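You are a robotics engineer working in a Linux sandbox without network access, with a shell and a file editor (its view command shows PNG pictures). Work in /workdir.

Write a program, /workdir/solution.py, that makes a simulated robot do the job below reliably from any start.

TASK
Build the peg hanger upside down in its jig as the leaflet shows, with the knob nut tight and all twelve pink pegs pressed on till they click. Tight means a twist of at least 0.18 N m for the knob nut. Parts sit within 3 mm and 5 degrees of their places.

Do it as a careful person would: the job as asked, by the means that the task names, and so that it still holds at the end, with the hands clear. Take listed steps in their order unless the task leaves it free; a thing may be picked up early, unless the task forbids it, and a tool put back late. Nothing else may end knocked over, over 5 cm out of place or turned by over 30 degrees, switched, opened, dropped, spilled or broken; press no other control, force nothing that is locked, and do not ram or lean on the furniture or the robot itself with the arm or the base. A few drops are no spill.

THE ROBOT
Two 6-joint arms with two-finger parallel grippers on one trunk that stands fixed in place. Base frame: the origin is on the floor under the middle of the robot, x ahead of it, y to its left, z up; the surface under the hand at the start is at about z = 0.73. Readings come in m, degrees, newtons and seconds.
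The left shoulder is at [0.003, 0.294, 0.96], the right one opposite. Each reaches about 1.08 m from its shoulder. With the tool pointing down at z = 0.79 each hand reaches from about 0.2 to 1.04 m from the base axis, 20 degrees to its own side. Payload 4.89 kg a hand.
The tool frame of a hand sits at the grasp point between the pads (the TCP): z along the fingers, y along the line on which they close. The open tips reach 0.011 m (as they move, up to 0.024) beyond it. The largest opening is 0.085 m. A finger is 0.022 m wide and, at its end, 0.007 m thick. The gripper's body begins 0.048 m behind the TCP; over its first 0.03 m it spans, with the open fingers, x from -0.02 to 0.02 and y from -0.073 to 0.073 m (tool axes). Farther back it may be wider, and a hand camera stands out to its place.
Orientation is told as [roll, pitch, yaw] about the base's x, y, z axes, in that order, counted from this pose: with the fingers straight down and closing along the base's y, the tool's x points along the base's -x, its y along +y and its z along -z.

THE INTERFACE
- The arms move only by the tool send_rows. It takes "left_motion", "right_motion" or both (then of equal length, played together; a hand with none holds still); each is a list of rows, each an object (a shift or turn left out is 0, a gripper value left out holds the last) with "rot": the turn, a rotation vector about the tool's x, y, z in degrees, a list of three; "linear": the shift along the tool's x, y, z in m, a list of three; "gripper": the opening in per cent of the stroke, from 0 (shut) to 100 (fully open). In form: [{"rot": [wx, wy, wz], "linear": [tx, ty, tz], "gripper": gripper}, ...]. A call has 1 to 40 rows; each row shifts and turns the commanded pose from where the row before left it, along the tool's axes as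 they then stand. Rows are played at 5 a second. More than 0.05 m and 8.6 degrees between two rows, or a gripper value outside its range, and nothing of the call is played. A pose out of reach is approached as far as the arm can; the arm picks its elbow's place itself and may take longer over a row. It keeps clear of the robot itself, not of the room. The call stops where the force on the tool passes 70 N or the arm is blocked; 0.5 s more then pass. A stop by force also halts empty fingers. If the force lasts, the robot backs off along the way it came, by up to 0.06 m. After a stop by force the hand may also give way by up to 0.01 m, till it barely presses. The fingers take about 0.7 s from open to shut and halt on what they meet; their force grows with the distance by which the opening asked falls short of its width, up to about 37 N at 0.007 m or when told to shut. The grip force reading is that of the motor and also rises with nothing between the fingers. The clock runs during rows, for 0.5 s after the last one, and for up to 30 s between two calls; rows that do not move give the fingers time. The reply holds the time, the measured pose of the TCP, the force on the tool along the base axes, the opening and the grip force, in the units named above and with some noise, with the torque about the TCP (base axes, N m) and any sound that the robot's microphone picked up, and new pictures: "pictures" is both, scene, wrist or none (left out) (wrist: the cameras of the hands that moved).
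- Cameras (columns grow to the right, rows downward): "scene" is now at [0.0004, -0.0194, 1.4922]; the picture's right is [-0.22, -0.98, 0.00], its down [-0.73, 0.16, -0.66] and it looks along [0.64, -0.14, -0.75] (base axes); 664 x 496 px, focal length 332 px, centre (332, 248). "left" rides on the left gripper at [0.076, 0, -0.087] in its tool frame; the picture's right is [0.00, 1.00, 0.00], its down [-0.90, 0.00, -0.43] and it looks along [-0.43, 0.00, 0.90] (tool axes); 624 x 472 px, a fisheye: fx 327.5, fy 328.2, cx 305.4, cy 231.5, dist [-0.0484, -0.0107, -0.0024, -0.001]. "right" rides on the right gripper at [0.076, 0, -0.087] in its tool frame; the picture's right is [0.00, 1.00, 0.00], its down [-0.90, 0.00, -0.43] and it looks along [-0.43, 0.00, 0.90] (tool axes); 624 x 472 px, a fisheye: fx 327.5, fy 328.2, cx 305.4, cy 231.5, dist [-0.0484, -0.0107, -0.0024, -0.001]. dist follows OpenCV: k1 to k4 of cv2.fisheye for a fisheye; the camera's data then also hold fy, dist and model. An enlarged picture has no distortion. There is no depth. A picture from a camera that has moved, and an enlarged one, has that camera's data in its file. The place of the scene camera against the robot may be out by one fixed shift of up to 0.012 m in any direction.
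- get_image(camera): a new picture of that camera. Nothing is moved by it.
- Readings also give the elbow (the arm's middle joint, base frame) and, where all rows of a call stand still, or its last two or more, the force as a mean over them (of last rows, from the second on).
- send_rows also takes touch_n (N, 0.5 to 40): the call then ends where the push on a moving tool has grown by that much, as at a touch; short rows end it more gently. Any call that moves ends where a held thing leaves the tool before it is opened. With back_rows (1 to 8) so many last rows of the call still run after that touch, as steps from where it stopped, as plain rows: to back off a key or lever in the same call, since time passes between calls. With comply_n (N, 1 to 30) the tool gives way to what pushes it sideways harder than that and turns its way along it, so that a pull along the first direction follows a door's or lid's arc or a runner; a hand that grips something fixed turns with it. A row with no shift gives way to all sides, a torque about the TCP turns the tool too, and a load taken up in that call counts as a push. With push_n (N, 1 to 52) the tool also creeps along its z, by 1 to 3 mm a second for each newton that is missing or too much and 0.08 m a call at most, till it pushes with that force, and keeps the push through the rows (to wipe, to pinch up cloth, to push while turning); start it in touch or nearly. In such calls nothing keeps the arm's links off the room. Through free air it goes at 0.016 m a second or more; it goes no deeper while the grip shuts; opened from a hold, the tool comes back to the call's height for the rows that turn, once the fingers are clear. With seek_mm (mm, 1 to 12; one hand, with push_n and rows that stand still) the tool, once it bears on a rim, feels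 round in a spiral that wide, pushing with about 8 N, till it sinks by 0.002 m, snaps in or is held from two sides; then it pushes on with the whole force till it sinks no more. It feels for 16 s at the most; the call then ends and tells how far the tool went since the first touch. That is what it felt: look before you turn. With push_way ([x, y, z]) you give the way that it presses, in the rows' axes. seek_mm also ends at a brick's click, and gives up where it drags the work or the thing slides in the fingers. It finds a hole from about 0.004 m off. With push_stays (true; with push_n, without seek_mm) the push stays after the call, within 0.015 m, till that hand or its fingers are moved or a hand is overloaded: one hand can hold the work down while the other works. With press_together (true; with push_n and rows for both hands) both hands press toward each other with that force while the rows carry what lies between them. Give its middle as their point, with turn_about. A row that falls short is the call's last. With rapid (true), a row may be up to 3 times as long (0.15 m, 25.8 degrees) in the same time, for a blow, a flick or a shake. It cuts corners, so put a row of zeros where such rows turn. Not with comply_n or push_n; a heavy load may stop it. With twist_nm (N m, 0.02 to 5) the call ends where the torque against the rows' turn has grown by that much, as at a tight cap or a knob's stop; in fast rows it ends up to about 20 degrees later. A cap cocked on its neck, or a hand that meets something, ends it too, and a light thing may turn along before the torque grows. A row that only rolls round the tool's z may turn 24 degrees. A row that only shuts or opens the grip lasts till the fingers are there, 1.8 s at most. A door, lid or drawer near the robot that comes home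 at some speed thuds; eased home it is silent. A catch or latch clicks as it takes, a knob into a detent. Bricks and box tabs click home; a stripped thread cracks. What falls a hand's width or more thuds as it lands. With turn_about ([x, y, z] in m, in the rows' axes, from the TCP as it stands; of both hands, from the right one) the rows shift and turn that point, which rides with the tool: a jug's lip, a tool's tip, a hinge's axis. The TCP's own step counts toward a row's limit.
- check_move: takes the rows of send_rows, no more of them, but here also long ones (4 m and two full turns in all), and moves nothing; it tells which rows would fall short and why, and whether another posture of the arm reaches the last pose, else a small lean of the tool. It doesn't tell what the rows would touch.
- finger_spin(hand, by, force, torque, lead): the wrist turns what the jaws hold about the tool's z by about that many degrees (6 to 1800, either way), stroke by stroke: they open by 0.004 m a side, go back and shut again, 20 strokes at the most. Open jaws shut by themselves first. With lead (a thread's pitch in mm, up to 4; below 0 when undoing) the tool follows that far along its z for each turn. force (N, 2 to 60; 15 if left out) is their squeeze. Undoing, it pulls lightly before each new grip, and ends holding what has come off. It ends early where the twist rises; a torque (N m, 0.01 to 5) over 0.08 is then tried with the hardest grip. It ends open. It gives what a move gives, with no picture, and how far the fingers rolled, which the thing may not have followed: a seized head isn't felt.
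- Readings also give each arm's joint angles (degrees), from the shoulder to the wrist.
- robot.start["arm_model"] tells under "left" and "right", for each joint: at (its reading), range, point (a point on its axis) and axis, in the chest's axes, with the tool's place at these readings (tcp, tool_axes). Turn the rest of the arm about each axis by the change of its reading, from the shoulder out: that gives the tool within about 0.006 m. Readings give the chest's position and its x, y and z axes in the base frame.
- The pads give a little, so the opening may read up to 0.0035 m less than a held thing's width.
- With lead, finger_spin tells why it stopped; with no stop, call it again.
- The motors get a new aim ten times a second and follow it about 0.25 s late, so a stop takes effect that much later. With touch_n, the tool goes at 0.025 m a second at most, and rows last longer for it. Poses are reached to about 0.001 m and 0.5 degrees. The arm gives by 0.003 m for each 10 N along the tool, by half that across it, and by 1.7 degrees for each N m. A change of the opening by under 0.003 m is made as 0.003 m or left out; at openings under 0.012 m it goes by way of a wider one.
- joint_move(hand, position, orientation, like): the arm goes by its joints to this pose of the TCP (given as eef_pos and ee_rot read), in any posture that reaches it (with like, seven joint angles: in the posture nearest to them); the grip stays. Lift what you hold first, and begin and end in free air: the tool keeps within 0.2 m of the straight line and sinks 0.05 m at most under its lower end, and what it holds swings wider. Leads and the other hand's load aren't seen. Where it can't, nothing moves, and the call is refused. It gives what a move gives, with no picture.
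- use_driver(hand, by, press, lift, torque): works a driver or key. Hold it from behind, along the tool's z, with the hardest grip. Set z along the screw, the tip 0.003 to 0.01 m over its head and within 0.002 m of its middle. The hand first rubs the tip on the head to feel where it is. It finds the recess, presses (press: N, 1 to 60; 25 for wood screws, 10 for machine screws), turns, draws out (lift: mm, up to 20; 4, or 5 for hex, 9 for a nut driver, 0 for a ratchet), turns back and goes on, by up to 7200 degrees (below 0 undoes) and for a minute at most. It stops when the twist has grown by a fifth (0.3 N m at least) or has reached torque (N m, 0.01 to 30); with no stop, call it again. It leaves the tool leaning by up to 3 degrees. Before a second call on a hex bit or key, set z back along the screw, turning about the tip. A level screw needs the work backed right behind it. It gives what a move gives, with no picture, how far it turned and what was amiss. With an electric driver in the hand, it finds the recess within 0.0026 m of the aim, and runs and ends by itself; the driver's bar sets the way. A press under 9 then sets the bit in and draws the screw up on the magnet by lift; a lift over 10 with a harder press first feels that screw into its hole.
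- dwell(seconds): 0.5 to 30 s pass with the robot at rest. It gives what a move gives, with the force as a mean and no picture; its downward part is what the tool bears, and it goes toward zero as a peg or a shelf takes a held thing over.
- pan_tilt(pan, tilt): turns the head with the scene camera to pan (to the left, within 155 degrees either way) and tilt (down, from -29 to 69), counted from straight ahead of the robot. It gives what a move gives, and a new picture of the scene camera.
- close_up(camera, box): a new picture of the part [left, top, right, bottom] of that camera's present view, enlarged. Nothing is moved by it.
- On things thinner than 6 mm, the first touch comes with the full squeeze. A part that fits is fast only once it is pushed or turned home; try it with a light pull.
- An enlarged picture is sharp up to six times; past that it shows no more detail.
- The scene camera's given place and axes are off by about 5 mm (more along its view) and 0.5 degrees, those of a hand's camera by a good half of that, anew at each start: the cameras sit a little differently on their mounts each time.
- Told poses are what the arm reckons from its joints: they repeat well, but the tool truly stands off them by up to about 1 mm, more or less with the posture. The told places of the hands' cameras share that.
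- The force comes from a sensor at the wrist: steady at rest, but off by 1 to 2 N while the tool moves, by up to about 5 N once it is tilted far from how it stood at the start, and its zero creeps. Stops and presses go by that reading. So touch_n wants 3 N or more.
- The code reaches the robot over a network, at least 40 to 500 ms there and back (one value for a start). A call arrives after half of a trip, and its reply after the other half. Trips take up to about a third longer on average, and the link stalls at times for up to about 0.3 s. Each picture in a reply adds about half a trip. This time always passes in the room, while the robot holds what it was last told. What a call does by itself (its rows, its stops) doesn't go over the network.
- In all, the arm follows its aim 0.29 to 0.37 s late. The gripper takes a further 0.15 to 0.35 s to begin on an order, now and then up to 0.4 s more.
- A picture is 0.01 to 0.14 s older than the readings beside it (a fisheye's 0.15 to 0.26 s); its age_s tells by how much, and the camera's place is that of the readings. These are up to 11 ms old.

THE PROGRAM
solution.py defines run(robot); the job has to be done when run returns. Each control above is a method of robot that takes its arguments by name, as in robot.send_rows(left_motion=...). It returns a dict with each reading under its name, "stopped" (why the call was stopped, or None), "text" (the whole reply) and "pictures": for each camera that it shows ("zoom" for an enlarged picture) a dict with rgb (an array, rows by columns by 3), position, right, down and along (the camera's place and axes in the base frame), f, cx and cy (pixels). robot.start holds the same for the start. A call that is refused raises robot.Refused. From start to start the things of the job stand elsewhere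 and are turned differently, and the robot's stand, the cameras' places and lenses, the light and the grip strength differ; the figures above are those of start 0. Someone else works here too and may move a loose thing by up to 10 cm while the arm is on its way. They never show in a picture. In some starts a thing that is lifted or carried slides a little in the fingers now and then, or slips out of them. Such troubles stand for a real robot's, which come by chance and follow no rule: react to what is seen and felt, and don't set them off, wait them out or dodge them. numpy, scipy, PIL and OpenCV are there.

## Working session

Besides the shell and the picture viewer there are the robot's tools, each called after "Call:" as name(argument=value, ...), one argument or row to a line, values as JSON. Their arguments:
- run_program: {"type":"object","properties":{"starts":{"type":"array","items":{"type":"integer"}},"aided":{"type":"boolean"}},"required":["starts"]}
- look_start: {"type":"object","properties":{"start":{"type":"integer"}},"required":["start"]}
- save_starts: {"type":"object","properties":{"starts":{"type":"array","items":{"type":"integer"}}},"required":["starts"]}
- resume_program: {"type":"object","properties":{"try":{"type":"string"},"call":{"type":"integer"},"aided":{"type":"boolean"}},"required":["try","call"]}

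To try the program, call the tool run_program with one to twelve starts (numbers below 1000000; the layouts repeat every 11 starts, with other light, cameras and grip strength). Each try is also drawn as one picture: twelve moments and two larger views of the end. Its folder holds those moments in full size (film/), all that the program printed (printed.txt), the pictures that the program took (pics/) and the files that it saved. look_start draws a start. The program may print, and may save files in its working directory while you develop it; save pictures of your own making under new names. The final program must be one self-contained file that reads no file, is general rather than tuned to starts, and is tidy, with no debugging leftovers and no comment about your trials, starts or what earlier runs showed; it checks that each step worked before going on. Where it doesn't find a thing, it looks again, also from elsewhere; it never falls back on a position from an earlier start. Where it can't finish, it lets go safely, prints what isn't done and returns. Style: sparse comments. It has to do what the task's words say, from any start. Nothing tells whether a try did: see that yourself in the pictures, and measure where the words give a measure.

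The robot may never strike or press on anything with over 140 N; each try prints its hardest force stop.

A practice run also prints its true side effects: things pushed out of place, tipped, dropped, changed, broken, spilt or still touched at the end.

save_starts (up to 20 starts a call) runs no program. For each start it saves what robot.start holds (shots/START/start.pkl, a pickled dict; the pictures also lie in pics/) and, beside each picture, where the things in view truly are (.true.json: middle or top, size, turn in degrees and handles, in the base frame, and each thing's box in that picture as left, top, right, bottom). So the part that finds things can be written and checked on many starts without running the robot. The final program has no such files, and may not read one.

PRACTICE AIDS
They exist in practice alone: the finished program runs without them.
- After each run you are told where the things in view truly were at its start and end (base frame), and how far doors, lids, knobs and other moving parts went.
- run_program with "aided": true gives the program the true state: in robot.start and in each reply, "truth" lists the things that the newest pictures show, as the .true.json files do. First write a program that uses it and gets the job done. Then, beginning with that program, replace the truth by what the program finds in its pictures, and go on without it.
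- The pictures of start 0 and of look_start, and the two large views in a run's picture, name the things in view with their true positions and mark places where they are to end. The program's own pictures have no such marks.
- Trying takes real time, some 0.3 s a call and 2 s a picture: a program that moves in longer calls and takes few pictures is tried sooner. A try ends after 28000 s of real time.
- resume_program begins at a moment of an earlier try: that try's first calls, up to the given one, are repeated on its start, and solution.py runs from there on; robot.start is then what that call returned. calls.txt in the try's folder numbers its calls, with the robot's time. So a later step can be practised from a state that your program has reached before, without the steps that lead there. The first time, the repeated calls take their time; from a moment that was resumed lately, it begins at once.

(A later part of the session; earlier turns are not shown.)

```bash
cd /workdir && wc -l src/*.py && cat src/a_math.py src/d_hand.py
```

```text
  103 src/a_math.py
  206 src/b_shapes.py
  258 src/c_vision.py
  133 src/d_hand.py
  273 src/e_bench.py
  543 src/f_job.py
 1516 total
"""Builds the peg hanger in its jig: six arms, the cover, the knob nut, the inner pegs, the outer pegs."""
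from collections import Counter
from contextlib import suppress
from functools import cached_property, lru_cache
from itertools import islice, product
from time import process_time

import cv2
import numpy as np
from scipy import ndimage
from scipy.optimize import least_squares
from scipy.spatial import ConvexHull
from scipy.spatial.transform import Rotation

MM = 0.001
X, Y, Z = np.eye(3)
DOWN = np.diag([-1.0, 1.0, -1.0, 1.0])


class Setback(Exception):
    """A step did not work; it may be tried again."""


class Stuck(Exception):
    """The job cannot be finished."""


# Poses are 4 x 4 matrices, lengths metres, angles degrees.

def shift(x, y=None, z=None):
    T = np.eye(4)
    T[:3, 3] = x if y is None else (x, y, z)
    return T


def turn(axis, degrees=1.0):
    T = np.eye(4)
    T[:3, :3] = cv2.Rodrigues(np.radians(np.asarray(axis, float) * degrees))[0]
    return T


def raised(T, height):
    return shift(0, 0, height) @ T


def inv(T):
    return np.linalg.inv(T)


def apply(T, points):
    return np.asarray(points, float) @ T[:3, :3].T + T[:3, 3]


def norm(v):
    return np.linalg.norm(v, axis=-1)


def unit(v):
    return v / np.maximum(norm(v), 1e-12)[..., None]


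def rotvec(T):
    return Rotation.from_matrix(T[:3, :3]).as_rotvec(degrees=True)


def wrap(angle, period=360.0):
    return (angle + period / 2) % period - period / 2


def bearing(v):
    return np.degrees(np.arctan2(v[1], v[0]))


def heading(angle):
    return turn(Z, angle)[:3, 0]


def angle_between(a, b):
    return np.degrees(np.arccos(np.clip(unit(a) @ unit(b), -1, 1)))


def swing(a, b):
    """The rotation vector of the least turn from direction a to direction b."""
    return unit(np.cross(a, b)) * angle_between(a, b)


def tilt(T):
    return angle_between(T[:3, 2], Z)


def upright(place, yaw=0.0):
    return shift(place) @ turn(Z, yaw)


def tool_pose(place, yaw=0.0, lean=(0, 0, 0)):
    return shift(place) @ turn(lean) @ turn(Z, yaw) @ DOWN


def lean_and_yaw(T):
    lean = swing(-Z, T[:3, 2])
    return lean, bearing(-(turn(-lean) @ T)[:, 0])


# Moving

CAMERA_MOUNT = shift(0.076, 0, -0.087) @ turn(Y, -25.5) @ turn(Z, 90)
WRIST_OFFSET, WRIST_LINK, TOOL_LENGTH, JOINT_ROOM = 0.134, 0.1, 0.242, 0.072


class Hand:
    def __init__(self, robot, name):
        self.robot, self.name, self.reply = robot, name, robot.start
        self.side = 1 if name == 'left' else -1
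        self.base = np.add(robot.start['chest position'], robot.start['arm_model'][name]['point'][0])
        self.lens = robot.start['pictures'][name]
        self.mount, self.offset = CAMERA_MOUNT, np.zeros(3)
        self.load, self.load_width, self.sounds = None, 0.0, ''
        self.settle()

    def settle(self):
        self.aim, self.landings = self.pose, 1

    def read(self, key):
        return np.array(self.reply[f'{self.name}_{key}'])

    @property
    def width(self):
        return float(self.read('width'))

    @property
    def pose(self):
        T = shift(self.read('eef_pos') + self.offset)
        T[:3, :3] = Rotation.from_euler('xyz', self.read('ee_rot'), degrees=True).as_matrix()
        return T @ DOWN

    @property
    def body(self):
        return Thing(gripper(self.width), self.pose)

    def posture(self, T):
        """The arm's pan, the wrist's roll, the places of the wrist's joints, and whether the arm can do that."""
        z = T[:3, 2]
        wrist = T[:3, 3] - TOOL_LENGTH * z - self.base
        pan = np.arctan2(wrist[1], wrist[0]) + self.side * np.arcsin(min(1, WRIST_OFFSET / norm(wrist[:2])))
        across = np.array([-np.sin(pan), np.cos(pan), 0])
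        link = unit(np.cross(z, across))
        middle = wrist - WRIST_LINK * link
        end = middle + self.side * WRIST_OFFSET * across
        roll = np.degrees(np.arctan2(link @ T[:3, 1], -link @ T[:3, 0]))
        able = 0.17 < norm(end) < 0.8 and end[0] > 0.1 and abs(roll) < 170 and abs(z @ across) < 0.88
        return np.degrees(pan), roll, self.base + [wrist, middle, end], able

    def path(self, start, target, step=0.04):
        (lean0, yaw0), (lean1, yaw1) = lean_and_yaw(start), lean_and_yaw(target)
        (pan0, roll0, *_), (pan1, roll1, *_) = self.posture(start), self.posture(target)
        within_range = (pan1 - pan0) - (roll1 - roll0)
        yaw = within_range + wrap(yaw1 - yaw0 - within_range)
        way = target[:3, 3] - start[:3, 3]
        count = max(1, int(np.ceil(max(norm(way) / step, (abs(yaw) + norm(lean1 - lean0)) / 8.3))))
        return [tool_pose(start[:3, 3] + s * way, yaw0 + s * yaw, lean0 + s * (lean1 - lean0))
                for s in np.arange(1, count + 1) / count]

    def route(self, corners, step):
        return [pose for start, target in zip(corners, corners[1:]) for pose in self.path(start, target, step)]

    def call(self, control, **arguments):
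        try:
            self.reply = control(**arguments)
        except self.robot.Refused as refusal:
            raise Setback(f'a move was refused: {refusal}') from refusal
        self.sounds += str(self.reply.get('heard', ''))

    def send(self, rows, **options):
        self.call(self.robot.send_rows, **{self.name + '_motion': rows}, **options)
        halted = bool(self.reply['stopped']) or 'out of reach' in self.reply['text']
        if halted or 'push_n' in options:
            self.settle()
        if self.load and ('left the tool' in self.reply['text'] or self.width < 0.5 * self.load_width):
            kind, self.load = self.load.shape, None
            raise Setback(f'the {kind.name} slipped out of the fingers')
        return not halted

    def follow(self, poses, opening=None, **options):
        """True at the last pose, False at a touch or press that was asked for."""
        while poses:
            batch, poses = poses[:40], poses[40:]
            steps = [inv(a) @ b for a, b in zip([self.aim] + batch, batch)]
            rows = [{'linear': step[:3, 3].tolist(), 'rot': rotvec(step).tolist()} for step in steps]
            if opening is not None:
                rows[0]['gripper'] = 100 * opening / 0.085
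            self.aim = batch[-1]
            if not self.send(rows, **options):
                if not options:
                    raise Setback(f'the {self.name} hand did not get through')
                return False
        if not options and norm(self.read('contact_force')) < 4:
            # After a stop the commanded pose is known only roughly; the landings scatter about it.
            error = inv(self.aim) @ self.pose
            self.aim = self.aim @ shift(error[:3, 3] / self.landings) @ turn(rotvec(error) / self.landings)
            self.landings = min(self.landings + 1, 6)
        return True

    def move(self, *targets, step=0.04, rest=0, **options):
        return self.follow(self.route([self.aim, *targets, *targets[-1:] * rest], step), **options)

    def press(self, force, poses=None, **options):
        self.follow(poses or [self.aim] * 12, push_n=force, push_way=(-Z @ self.aim[:3, :3]).tolist(), **options)

    def heard_snap(self):
        return 'snap' in self.sounds or 'click' in self.sounds

    def spin(self, **options):
        self.call(self.robot.finger_spin, hand=self.name, **options)
        self.settle()
        return abs(float(self.reply['fingers rolled']))

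    def grip(self, opening):
        self.load = None
        self.send([{'gripper': 100 * min(opening / 0.085, 1)}])

    def look(self):
        picture = self.robot.get_image(camera=self.name)['pictures'][self.name]
        return View(picture, self.pose @ self.mount, [self.body])

    def zoom(self, points, margin=8 * MM):
        return close_up(self.robot, self.name, View(self.lens, self.pose @ self.mount, [self.body]), points, margin)


def close_up(robot, camera, wide, points, margin):
    pixels = wide.project(points[:, None] + margin * np.vstack([np.eye(3), -np.eye(3)])).reshape(-1, 2)
    low = np.clip(pixels.min(0), 0, wide.size - 21)
    high = np.clip(pixels.max(0), low + 20, wide.size - 1)
    picture = robot.close_up(camera=camera, box=[int(v) for v in (*low, *high)])['pictures']['zoom']
    return View(picture, wide.pose, wide.blockers)
```

```bash
cd /workdir && cat src/f_job.py
```

```text
# The job

LEANS = (0, 10, -10, 20, -20, 30, -30, 38, -38, 46, -46, 54, -54, 62, -62)
RELEASE = 5 * MM
THINKING_TIME = 25
NUT_TWIST, THREAD_PITCH, NUT_TRAVEL = 0.3, 1.25, 7.5 * MM


class Grasp:
    def __init__(self, hand, part, pose, width, cost):
        self.hand, self.part, self.pose, self.width, self.cost = hand, part, pose, width, cost
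        self.held = inv(pose) @ part.pose
        self.opening = self.exit = self.seat = self.target = None


def lean_of(pose):
    return 180 - tilt(pose)


def turned_ways(kind, pose):
    return [pose @ turn(Z, yaw) for yaw in range(0, 360, kind.period if kind.period > 60 else 30)]


class Job(Bench):
    tight, deadline = False, np.inf

    def grasps(self, hand, part):
        kind = part.shape
        floor = apply(part.pose, kind.corners)[:, 2].min() + kind.ledge
        for (point, way, width, cost), side in product(kind.holds, (1, -1)):
            closing = part.pose[:3, :3] @ way * side
            if abs(closing[2]) > 0.7:
                continue
            level = tool_pose(apply(part.pose, point), bearing(closing) - 90, swing(closing * (1, 1, 0), closing))
            pads = np.vstack([solid.corners for solid in gripper(width).solids[:2]])
            for lean in LEANS:
                pose = level @ turn(Y, lean) @ shift(0, 0, kind.depth - tip_reach(width))
                pose = raised(pose, max(0, floor - apply(pose, pads)[:, 2].min()))
                _, roll, _, able = hand.posture(pose)
                if able:
                    hole_unseen = kind is ARM and side < 0
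                    yield Grasp(hand, part, pose, width, cost + lean_of(pose) + 8 * hole_unseen
                                + 0.01 * abs(roll) + 40 * (hand is not self.hands_for(part.centre)[0]))

    def find_exit(self, grasp, but=None):
        """Finds an opening and a clear way in and out for the grasp: straight up, or first out to one side."""
        hand, part, others = grasp.hand, grasp.part, self.things(but or grasp.part)
        asides = [distance * unit(way * (1, 1, 0)) for distance in (0.025, 0.06, 0.1)
                  for way in (self.from_hub(part.centre), -grasp.pose[:3, 2])]
        for opening in (grasp.width + 18 * MM, grasp.width + 8 * MM):
            fingers, load = gripper(opening).skin, apply(grasp.held, part.shape.skin)
            if not self.clear(hand, [raised(grasp.pose, 3 * MM)], fingers, others + [part], 3 * MM):
                continue
            untouched = [thing for thing in others if not collides(part.skin, [thing], 0)]
            for aside, rise in product([0 * Z] + asides, (0.022, 0.009)):
                corners = [grasp.pose, raised(grasp.pose, rise), shift(aside) @ raised(grasp.pose, rise)]
                way = hand.route([*corners, raised(corners[-1], 0.12)], 0.012)
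                if (self.clear(hand, way, fingers, others, 3 * MM) and self.clear(hand, way, fingers, [part], MM)
                        and self.clear(hand, way, load, untouched, 0)):
                    grasp.opening, grasp.exit = opening, corners[1:]
                    return True
        return False

    def placings(self, hand, held, width, targets, most_lean, but=None):
        """Those of the targets (cost, pose, seat) that the hand can set the held part into, the cheapest first."""
        options, roll, things = [], hand.posture(hand.aim)[1], self.things(but)
        pegs = [seat for seat in self.seats if seat.filled and seat.shape is PEG]
        tools = np.reshape([pose for _, pose, _ in targets], (-1, 4, 4)) @ inv(held)
        for k in np.flatnonzero(angle_between(tools[:, :3, 2], -Z) <= most_lean):
            (cost, pose, _), tool = targets[k], tools[k]
            unseen = hidden(pose[None, :3, 3] + 0.012 * Z, (tool @ hand.mount)[:3, 3] + 0.02 * Z, pegs)[0]
            options.append((cost + lean_of(tool) + 0.03 * abs(hand.posture(tool)[1] - roll) + 20 * unseen, k))
        for _, k in sorted(options)[:150]:
            way = [raised(tools[k], height * MM) for height in (3, 20, 40, 70)]
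            if self.clear(hand, way, gripper(width + 2 * RELEASE).skin, things, 3 * MM):
                yield targets[k][1:]

    def seat_targets(self, seats, place):
        """Far seats come first, so that later parts are not carried across filled ones."""
        return [(-60 * norm(seat.target[:3, 3] - place), pose, seat)
                for seat in seats for pose in turned_ways(seat.shape, seat.target)]

    def spot_targets(self, kind, rest, place, but=None):
        """Ways to put the part down on a free stretch of the bench, where it is easier to take."""
        others = [thing for thing in self.things(but) if thing.shape is not TOP]
        spots = [spot for spot in self.spots
                 if norm(spot - place) > 0.04 and norm(self.from_hub(spot)) > JIG_RADIUS + 0.085]
        poses = [laid(kind, way, spot, yaw)
                 for spot, way, yaw in product(spots, turned_ways(kind, rest), range(0, 360, 30))]
        drops = (6, 13) if kind.topples and tilt(rest) else (0,)
        return [(100 * norm(pose[:3, 3] - place) + 10 * drop, raised(pose, drop * MM), None) for pose in poses
                if not collides(apply(pose, kind.skin), others, 22 * MM) for drop in drops]

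    def moves(self, parts, seats, aims):
        """Grasps, each with a target; an aim is a way to rest (None for a seat) and the most that the tool leans."""
        kind = seats[0].shape
        grasps = [grasp for part in parts for hand in self.hands for grasp in self.grasps(hand, part)]
        grasps.sort(key=lambda grasp: grasp.cost + 30 * norm(self.from_hub(grasp.part.centre)))
        has_exit = lru_cache(None)(self.find_exit)

        @lru_cache(None)
        def targets(part, aim):
            rest = aims[aim][0]
            if rest is None:
                return self.seat_targets(seats, part.centre)
            return self.spot_targets(kind, rest, part.centre, part)

        for aim, (rest, most_lean) in enumerate(aims):
            ups = np.array([way[2, :3] for way in turned_ways(kind, np.eye(4) if rest is None else rest)])
            for grasp in grasps:
                lean = max(lean_of(grasp.pose), angle_between(ups, -grasp.held[2, :3]).min())
                if lean <= most_lean and process_time() < self.deadline and has_exit(grasp):
                    for grasp.target, grasp.seat in self.placings(grasp.hand, grasp.held, grasp.width,
                                                                  targets(grasp.part, aim), most_lean, grasp.part):
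                        yield grasp

    def hemmed_in(self, part, but=None):
        grasps = (grasp for hand in self.hands for grasp in self.grasps(hand, part) if lean_of(grasp.pose) < 16)
        return not any(self.find_exit(grasp, but) for grasp in grasps)

    def touches(self, part):
        """Poses that set shut finger tips on top of the part, the most upright first."""
        pads = np.vstack([solid.corners for solid in gripper(0).solids[:2]])
        top = part.skin[:, 2].max() - 6 * MM * (part.shape is ARM and tilt(part.pose) < 45)
        outer = max((apply(part.pose, hold[0]) for hold in part.shape.holds), key=lambda at: norm(self.from_hub(at)))
        points = part.centre, outer, outer + 4 * MM * unit(self.from_hub(outer))
        for lean, hand, point, aside, yaw in product((0, 15, 30, 45, 55, 62, 67), self.hands_for(part.centre), points,
                                                     (0, 30, -30), (0, 180)):
            outward = bearing(self.from_hub(point)) + aside
            pose = tool_pose(0 * Z, outward + yaw, lean * heading(outward + 90))
            corners = apply(pose, pads)
            lowest = corners[corners[:, 2] < corners[:, 2].min() + MM].mean(0)
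            yield Grasp(hand, part, shift(np.array([*point[:2], top]) - lowest) @ pose, 0, lean)

    def drags(self, part):
        """Ways to draw a hemmed-in part to where it can be gripped."""
        if not self.hemmed_in(part):
            return
        others, fingers = self.things(part), gripper(0).skin
        pulls = [shift(distance * heading(bearing(self.from_hub(part.centre)) + angle))
                 for distance, angle in product((0.05, 0.08, 0.12, 0.16), (0, 35, -35, 70, -70, 120, -120, 180))]

        @lru_cache(None)
        def frees(k):
            swept = [part.skin + share * pulls[k][:3, 3] + 3 * MM * Z for share in np.linspace(0.1, 1.1, 11)]
            short = Thing(part.shape, shift(0.8 * pulls[k][:3, 3]) @ part.pose)
            on_bench = swept[-1][:, 0].min() >= min(self.front, part.skin[:, 0].min())
            return on_bench and not collides(np.vstack(swept), others, 0) and not self.hemmed_in(short, part)

        for grasp in self.touches(part):
            over = raised(grasp.pose, 9 * MM)
            if self.clear(grasp.hand, [over, grasp.pose], fingers, others, 3 * MM):
                for k, pull in enumerate(pulls):
                    way = grasp.hand.path(over, pull @ over, 0.012)
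                    way += [raised(pose, -9 * MM) for pose in way] + [raised(way[-1], z) for z in (0.02, 0.05, 0.1)]
                    if self.clear(grasp.hand, way, fingers, others, 3 * MM) and frees(k):
                        grasp.opening, grasp.exit, grasp.target = 0, [over, pull @ over], pull @ part.pose
                        yield grasp

    def plan(self, parts, seats):
        """A move that takes a part to a seat, or else sets it upright, or else lets the next move do so."""
        kind = seats[0].shape
        gentle = [(None, 32), *((rest, 51) for rest in kind.rests[:1] + kind.topples)]
        steep = [*((rest, 64) for rest in kind.rests[:1] + kind.topples), (None, 56)]
        sideways = [(rest, lean) for lean in (21, 51, 64) for rest in kind.rests if 89 < tilt(rest) < 91]
        shifts = (grasp for grasp in islice(self.moves(parts, seats, sideways), 40)
                  if any(self.moves([Thing(kind, grasp.target)], seats, gentle + steep)))
        for options in self.moves(parts, seats, gentle), *map(self.drags, parts), self.moves(parts, seats, steep), shifts:
            self.deadline = process_time() + THINKING_TIME
            grasp, self.deadline = next(options, None), np.inf
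            if grasp:
                return grasp
        self.last_place = parts[0].centre
        raise Setback(f'no way was found to take the {kind.name}')

    def study(self, part):
        """Looks closely, from several sides, at a part that may lie in any way."""
        kind, covered = part.shape, hidden(part.skin, part.centre + Z, self.jig[:1]).any()
        views = [hand.zoom(part.skin, 20 * MM) for hand in self.circle(part.centre, LOW if covered else CLOSE)]
        if not views:
            return SURE
        place = np.array([*part.centre[:2], part.skin[:, 2].min()])
        length = np.linalg.svd((part.skin - part.centre)[:, :2], full_matrices=False)[2][0]
        score, part.pose = self.likeliest(kind, [part.pose] + ways_to_lie(kind, place, bearing(length)), views,
                                          10 * MM, part)
        return score

    def glance(self, hand, part):
        """Checks from where the hand is that the part is still there, and sharpens its pose."""
        kind, view, screens = part.shape, hand.zoom(part.skin), self.screens(part)
        if view.shows(part.skin, screens).mean() < 0.3:
            return SURE
        standing = tilt(part.pose) < 1
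        guesses = [part.pose @ turn(Z, yaw) for yaw in {0, standing * kind.period / 2}]
        score, part.pose = best_fit(kind, guesses, [view], FLAT, 7 * MM, screens)
        return score

    def confirm(self, part, score):
        self.last_place = part.centre
        if score < SURE:
            self.loose.remove(part)
            raise Setback(f'the {part.shape.name} is not where it was')

    def choose(self, seats):
        """Parts that have fallen over or onto the jig come first, if they can be taken yet."""
        parts = self.stock(seats[0].shape) or self.search(seats[0].shape)
        for part in parts:
            if tilt(part.pose) > 3 or part.centre[2] > self.hub.centre[2]:
                self.confirm(part, self.study(part))
                with suppress(Setback):
                    return self.plan([part], seats)
        return self.plan(parts, seats)

    def approach(self, seats):
        """Brings a hand over the next part, and returns the grasp once a fresh picture bears it out."""
        grasp = self.choose(seats)
        for _ in range(3):
            self.travel(grasp.hand, raised(grasp.exit[1], 0.04), grasp.opening)
            self.confirm(grasp.part, self.glance(grasp.hand, grasp.part))
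            former, grasp = grasp, self.plan([grasp.part], seats)
            change = inv(former.exit[1]) @ grasp.exit[1]
            if grasp.hand is former.hand and norm(change[:3, 3]) < 0.01 and norm(rotvec(change)) < 20:
                return grasp
        self.travel(grasp.hand, raised(grasp.exit[1], 0.04), grasp.opening)
        return grasp

    def seize(self, grasp):
        hand, kind = grasp.hand, grasp.part.shape
        hand.move(raised(grasp.exit[1], 0.03), opening=grasp.opening)
        hand.move(*grasp.exit[::-1], grasp.pose, step=0.01, touch_n=6)
        if norm((hand.pose - grasp.pose)[:3, 3]) < 4 * MM:
            hand.grip(0)
        if abs(hand.width - grasp.width) > 3.5 * MM:
            hand.grip(grasp.opening)
            hand.move(*grasp.exit, step=0.01)
            raise Setback(f'the {kind.name} was not gripped')
        # The pads centre the part and square it up.
        held = inv(hand.pose) @ grasp.part.pose
        held = turn(swing(held[:3, :3] @ grasp.held[1, :3], Y)) @ held
        held[1, 3] = grasp.held[1, 3]
        hand.load, hand.load_width = Thing(kind, held), hand.width

    def inspect_load(self, hand, view):
        """Measures how the part sits in the fingers now; it may have slid or swung between the pads."""
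        kind, screens = hand.load.shape, self.screens()
        pads = hand.pose @ shift(0, 0, tip_reach(hand.width) - kind.depth)
        held, axes = inv(pads) @ hand.pose @ hand.load.pose, turn(Z, bearing(hand.pose[:, 1]) - 90)

        def search(drops, swings, slack, reach):
            guesses = [raised(pads @ turn(Y, angle) @ held, -drop * MM) for drop, angle in product(drops, swings)]
            return best_fit(kind, guesses, [view], slack, reach, screens, edge_support,
                            axes=axes, pivot=inv(held)[:3, 3])

        score, pose = search((0, 1.3, 2.6, 4, 5.5), (0, -2.5, 2.5), (0.7, 0.4, 2, 0.3, 2, 0.5), 0)
        if score < 0.72:
            wider = search(range(-3, 16, 3), range(-18, 19, 6), (2, 0.5, 3, 0.5, 4, 10 if kind is NUT else 1), 3 * MM)
            if wider[0] > score + 0.1:
                score, pose = wider
        if score < 0.7 * SURE:
            raise Setback(f'the {kind.name} was not recognised in the fingers')
        hand.load.pose = inv(hand.pose) @ pose

    def line_up(self, hand, seat, turned):
        """Holds the part just over its seat, and returns the tool's pose with the part seated."""
        kind = seat.shape
        self.travel(hand, raised(seat.target @ turned @ inv(hand.load.pose), kind.entry + 0.016))
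        self.last_place = seat.centre
        near = seat.base.skin[norm(seat.base.skin - seat.centre) < 0.06]
        view = hand.zoom(np.vstack([apply(hand.pose, hand.load.skin), near]))
        self.inspect_load(hand, view)
        target = seat.target
        if kind is PEG:
            screens = self.screens(seat.base) + [Thing(kind, hand.pose @ hand.load.pose)]
            target = fit(ARM, seat.base.pose, [view], (0.6, 0.6, 0.1, 0.01, 0.01, 0.2), 0, screens) @ seat.offset
        goal = target @ turned @ inv(hand.load.pose)
        if not self.clear(hand, [raised(goal, 3 * MM)], gripper(hand.width).skin, self.things(), 0):
            raise Setback(f'the {kind.name} has slid too far in the fingers')
        return goal

    def insert(self, hand, seat, target):
        kind, turned = seat.shape, inv(seat.target) @ target
        for attempt in range(4):
            goal, hand.sounds = self.line_up(hand, seat, turned), ''

            def gap():
                return hand.pose[2, 3] - goal[2, 3]

            hand.move(raised(goal, kind.entry + 0.008), step=0.004)
            hand.move(raised(goal, -4 * MM), step=0.002, touch_n=5)
            if kind is PEG:
                if gap() < kind.entry + 7 * MM and self.snap_on(hand, 32 + 6 * attempt):
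                    return
            else:
                if gap() > 3 * MM:
                    hand.press(8, seek_mm=3)
                if gap() < max(3 * MM, 0.45 * kind.entry) and norm((hand.pose - goal)[:2, 3]) < 4 * MM:
                    return
            hand.move(raised(hand.aim, kind.entry + 0.01), step=0.005)
        raise Setback(f'the {kind.name} did not go on')

    def snap_on(self, hand, force):
        hand.press(force)
        if not hand.heard_snap():
            hand.press(48, seek_mm=3)
        return hand.heard_snap()

    def release(self, hand):
        top = apply(hand.pose, hand.load.skin)[:, 2].max()
        hand.grip(hand.width + 2 * RELEASE)
        hand.settle()
        if abs(hand.aim[2, 1]) > 0.3:
            # One finger lies under the part and would flip it on the way up.
            hand.move(shift(-0.035 * unit(hand.aim[:3, 2] * (1, 1, 0.4))) @ hand.aim, step=0.005)
        hand.move(raised(hand.aim, max(top + 0.02 - hand.body.skin[:, 2].min(), 0.05)), step=0.02, rest=2)

    def examine(self, hand, seat):
        """The pose of the part at a seat, looked at from elsewhere too if need be; None if it is not there."""
        kind, screens, points = seat.shape, self.screens(seat), apply(seat.target, seat.shape.skin)
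        if kind is PEG:
            guesses = [seat.target @ turn(Y, angle) for angle in range(-14, 15, 2)] + [raised(seat.target, kind.entry)]
            slack = (0.8, 0.8, 0.5, 4, 3, 3)
        else:
            guesses, slack = [seat.target @ turn(Z, yaw) for yaw in {0, 30 * (kind is NUT)}], (2, 2, 2, 2, 2, 10)
        views = [hand.zoom(points)]
        for angle in (70, -70, None):
            score, pose = best_fit(kind, guesses, views, slack, 3 * MM, screens, axes=seat.target, pivot=0 * Z)
            if angle is None or (score > SURE + 0.1 and seat.accepts(pose)):
                return pose if score > 0.8 * SURE else None
            eye = seat.centre + 0.1 * heading(bearing(self.from_hub(seat.centre)) + angle) + 0.19 * Z
            if self.aim_camera(hand, eye, seat.centre):
                views.append(hand.zoom(points))

    def straighten(self, hand, seat):
        """Rights a peg that sits askew and presses it home."""
        target = seat.target
        grasps = sorted(self.grasps(hand, seat), key=lambda grasp: grasp.cost)
        grasp = next(filter(self.find_exit, grasps), None)
        if grasp:
            self.travel(hand, raised(grasp.exit[1], 0.04), grasp.opening)
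            self.seize(grasp)
            hand.move(target @ inv(seat.pose) @ hand.pose, step=0.002, touch_n=15)
            hand.press(35)
            self.release(hand)

    def verify(self, hand, seat):
        for _ in range(4):
            pose = self.examine(hand, seat)
            if pose is not None and seat.accepts(pose):
                return seat.note(pose)
            if pose is None or seat.shape is not PEG:
                seat.filled = False
                raise Setback(f'the {seat.shape.name} does not sit in its place')
            seat.pose = pose
            self.straighten(hand, seat)
        raise Stuck('a peg stays askew')

    def set_down(self, hand, target):
        kind = hand.load.shape
        self.travel(hand, raised(target @ inv(hand.load.pose), 0.018))
        self.last_place = target[:3, 3]
        with suppress(Setback):
            self.inspect_load(hand, hand.zoom(apply(hand.pose, hand.load.skin)))
        goal = target @ inv(hand.load.pose)
        drop = apply(target, kind.corners)[:, 2].min() - self.frame[2, 3]
        hand.move(raised(goal, 0.01), raised(goal, -0.015 * (drop < MM)), step=0.003, touch_n=4)
        self.loose.append(Thing(kind, raised(target, -drop)))
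        self.release(hand)

    def put_aside(self, hand):
        """Sets down whatever the hand holds, on a free stretch of the bench."""
        kind = hand.load.shape
        for rest in kind.rests:
            targets = self.spot_targets(kind, rest, hand.pose[:3, 3])
            for target, _ in self.placings(hand, hand.load.pose, hand.width, targets, 64):
                return self.set_down(hand, target)
        raise Stuck(f'there is no room to put the {kind.name} down')

    def drag(self, grasp):
        hand, part = grasp.hand, grasp.part
        hand.move(raised(grasp.exit[1], 0.03), opening=0)
        hand.move(*grasp.exit[::-1], raised(grasp.pose, -5 * MM), step=0.005, touch_n=4)
        off = (hand.pose - grasp.pose)[:3, 3]
        if norm(off[:2]) < 4 * MM and -3 * MM < off[2] < 8 * MM:
            pull = grasp.target @ inv(part.pose)
            hand.press(8, [hand.aim] * 3 + hand.path(hand.aim, pull @ hand.aim, 0.005))
            part.pose = grasp.target
        hand.move(raised(hand.aim, max(grasp.exit[0][2, 3] - hand.aim[2, 3], 3 * MM)), grasp.exit[1],
                  raised(grasp.exit[1], 0.04), step=0.008)
        self.confirm(part, self.study(part))

    def fit_part(self, seats):
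        grasp = self.approach(seats)
        if not grasp.width:
            return self.drag(grasp)
        hand, seat = grasp.hand, grasp.seat
        self.loose.remove(grasp.part)
        self.seize(grasp)
        hand.move(*grasp.exit, step=0.012)
        if seat is None:
            return self.set_down(hand, grasp.target)
        self.insert(hand, seat, grasp.target)
        seat.filled = True
        self.release(hand)
        self.verify(hand, seat)

    def audit(self, seats):
        hand = self.busy or self.right
        self.aim_camera(hand, self.hub.centre + (-0.03, 0, 0.33), self.hub.centre)
        for seat in seats:
            self.last_place = seat.centre
            self.verify(hand, seat)

    def let_go(self, hand):
        if hand.load:
            self.put_aside(hand)
        elif hand.read('gripper_force') > 10:
            hand.grip(hand.width + 2 * RELEASE)

    def recover(self, seats):
        """Frees the hand and finds the lost part, which may have fallen right into its seat."""
        hand = self.busy or self.right
        self.let_go(hand)
        here = hand.pose[:3, 3]
        for seat in seats:
            if not seat.filled and norm((seat.centre - here)[:2]) < 0.02:
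                seat.filled = True
                with suppress(Setback):
                    return self.verify(hand, seat)
                seat.filled = False
        for place in (here, self.last_place):
            self.survey(np.array([*place[:2], self.frame[2, 3]]))
            if self.missing(seats[0].shape) <= 0:
                return

    def fill(self, seats, earlier=()):
        """Fills the seats, then looks them over once more, together with some earlier ones."""
        troubled = False
        for _ in range(3 * len(seats) + 10):
            try:
                if troubled:
                    self.recover(seats)
                troubled = False
                empty = [seat for seat in [*earlier, *seats] if not seat.filled]
                if not empty:
                    return self.audit([*earlier, *seats])
                self.fit_part(empty)
            except Setback as setback:
                print(f'Trying again: {setback}.')
                troubled = not troubled or bool(self.busy and self.busy.load)
        raise Stuck(f'too many tries with the {seats[0].shape.name} failed')

    def tighten(self, seat):
        hand, turned = self.busy or self.right, 0
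        self.let_go(hand)
        home = tool_pose(apply(seat.target, (3.5 * MM + tip_reach(0.033)) * Z))
        for _ in range(6):
            if norm((hand.aim - home)[:3, 3]) > 0.02:
                self.travel(hand, raised(home, 0.04), 0.05)
            hand.move(raised(home, max(NUT_TRAVEL - turned / 360 * THREAD_PITCH * MM, MM)), step=0.01, opening=0.05)
            turned += hand.spin(by=1440, lead=THREAD_PITCH, torque=0.8 * NUT_TWIST)
            if hand.reply['stopped'] and self.nip_up(hand, home):
                pose = self.examine(hand, seat)
                if pose is not None and seat.accepts(pose):
                    self.tight = True
                    return seat.note(pose)
        raise Setback('the knob nut did not come tight')

    def nip_up(self, hand, home):
        """Turns the nut on by small steps; true once it bears the full twist at rest."""
        grip = raised(home, max(hand.aim[2, 3] - home[2, 3], 0))
        hand.move(grip, opening=0.05, rest=2)
        slack, twist = hand.read('torque')[2], 0.0
        hand.grip(0)
        for angle in range(4, 100, 4):
            hand.move(grip @ turn(Z, angle), rest=3)
            twist = hand.read('torque')[2] - slack
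            if twist > NUT_TWIST:
                break
        hand.grip(0.05)
        hand.settle()
        hand.move(raised(hand.aim, 0.05), rest=2)
        return twist > 0.75 * NUT_TWIST

    def prepare(self):
        self.find_jig()
        persist(self.park, self.left)
        hub = persist(self.calibrate, self.right)
        self.lay_out(hub)
        self.end = min(bench_end(View(self.right.lens), self.frame), self.end + 0.02)
        self.lay_out(hub)
        arms = [Seat(ARM, self.hub, turn(Z, angle) @ shift(0.085, 0, 0)) for angle in range(0, 360, 60)]
        self.seats = [*arms, Seat(COVER, self.hub, shift(0, 0, 0.012)),
                      Seat(NUT, self.hub, shift(0, 0, 0.029 + NUT_TRAVEL)),
                      *(Seat(PEG, arm, shift(x, 0, 0.012)) for x in (0.003, 0.053) for arm in arms)]
        persist(self.survey, apply(self.frame, (0.02, -0.27, 0)))
        self.left.offset = (hub - persist(self.calibrate, self.left))[:3, 3]
        self.left.aim = shift(self.left.offset) @ self.left.aim
        self.last_place = apply(self.frame, (0.02, 0.27, 0))
        persist(self.survey, self.last_place)
        self.take_stock()

    def build(self):
        self.prepare()
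        arms, (cover, nut), inner, outer = self.seats[:6], self.seats[6:8], self.seats[8:14], self.seats[14:]
        self.fill(arms)
        self.fill([cover])
        self.fill([nut])
        nut.offset = raised(nut.offset, -NUT_TRAVEL)
        persist(self.tighten, nut)
        self.fill(inner)
        self.fill(outer, inner)

    def left_to_do(self):
        empty = Counter(seat.shape.name for seat in self.seats if not (seat.filled and seat.accepts(seat.pose)))
        steps = [f'fit {count} x {name}' for name, count in empty.items()] + ['tighten the knob nut'] * (not self.tight)
        return (', '.join(steps) or 'check the pegs') if self.seats else 'everything'

    def stand_clear(self):
        if self.busy:
            self.let_go(self.busy)
            self.park(self.busy)


def persist(step, *arguments):
    for _ in range(2):
        try:
            return step(*arguments)
        except Setback as setback:
            print(f'Trying again: {setback}.')
    return step(*arguments)


def run(robot):
    job = Job(robot)
    try:
        job.build()
        print('The hanger is built.')
    except (Stuck, Setback) as trouble:
        print(f'Not finished: {trouble}. Left to do: {job.left_to_do()}.')
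    try:
        persist(job.stand_clear)
    except (Stuck, Setback) as trouble:
        print(f'The hands are not clear: {trouble}.')
```

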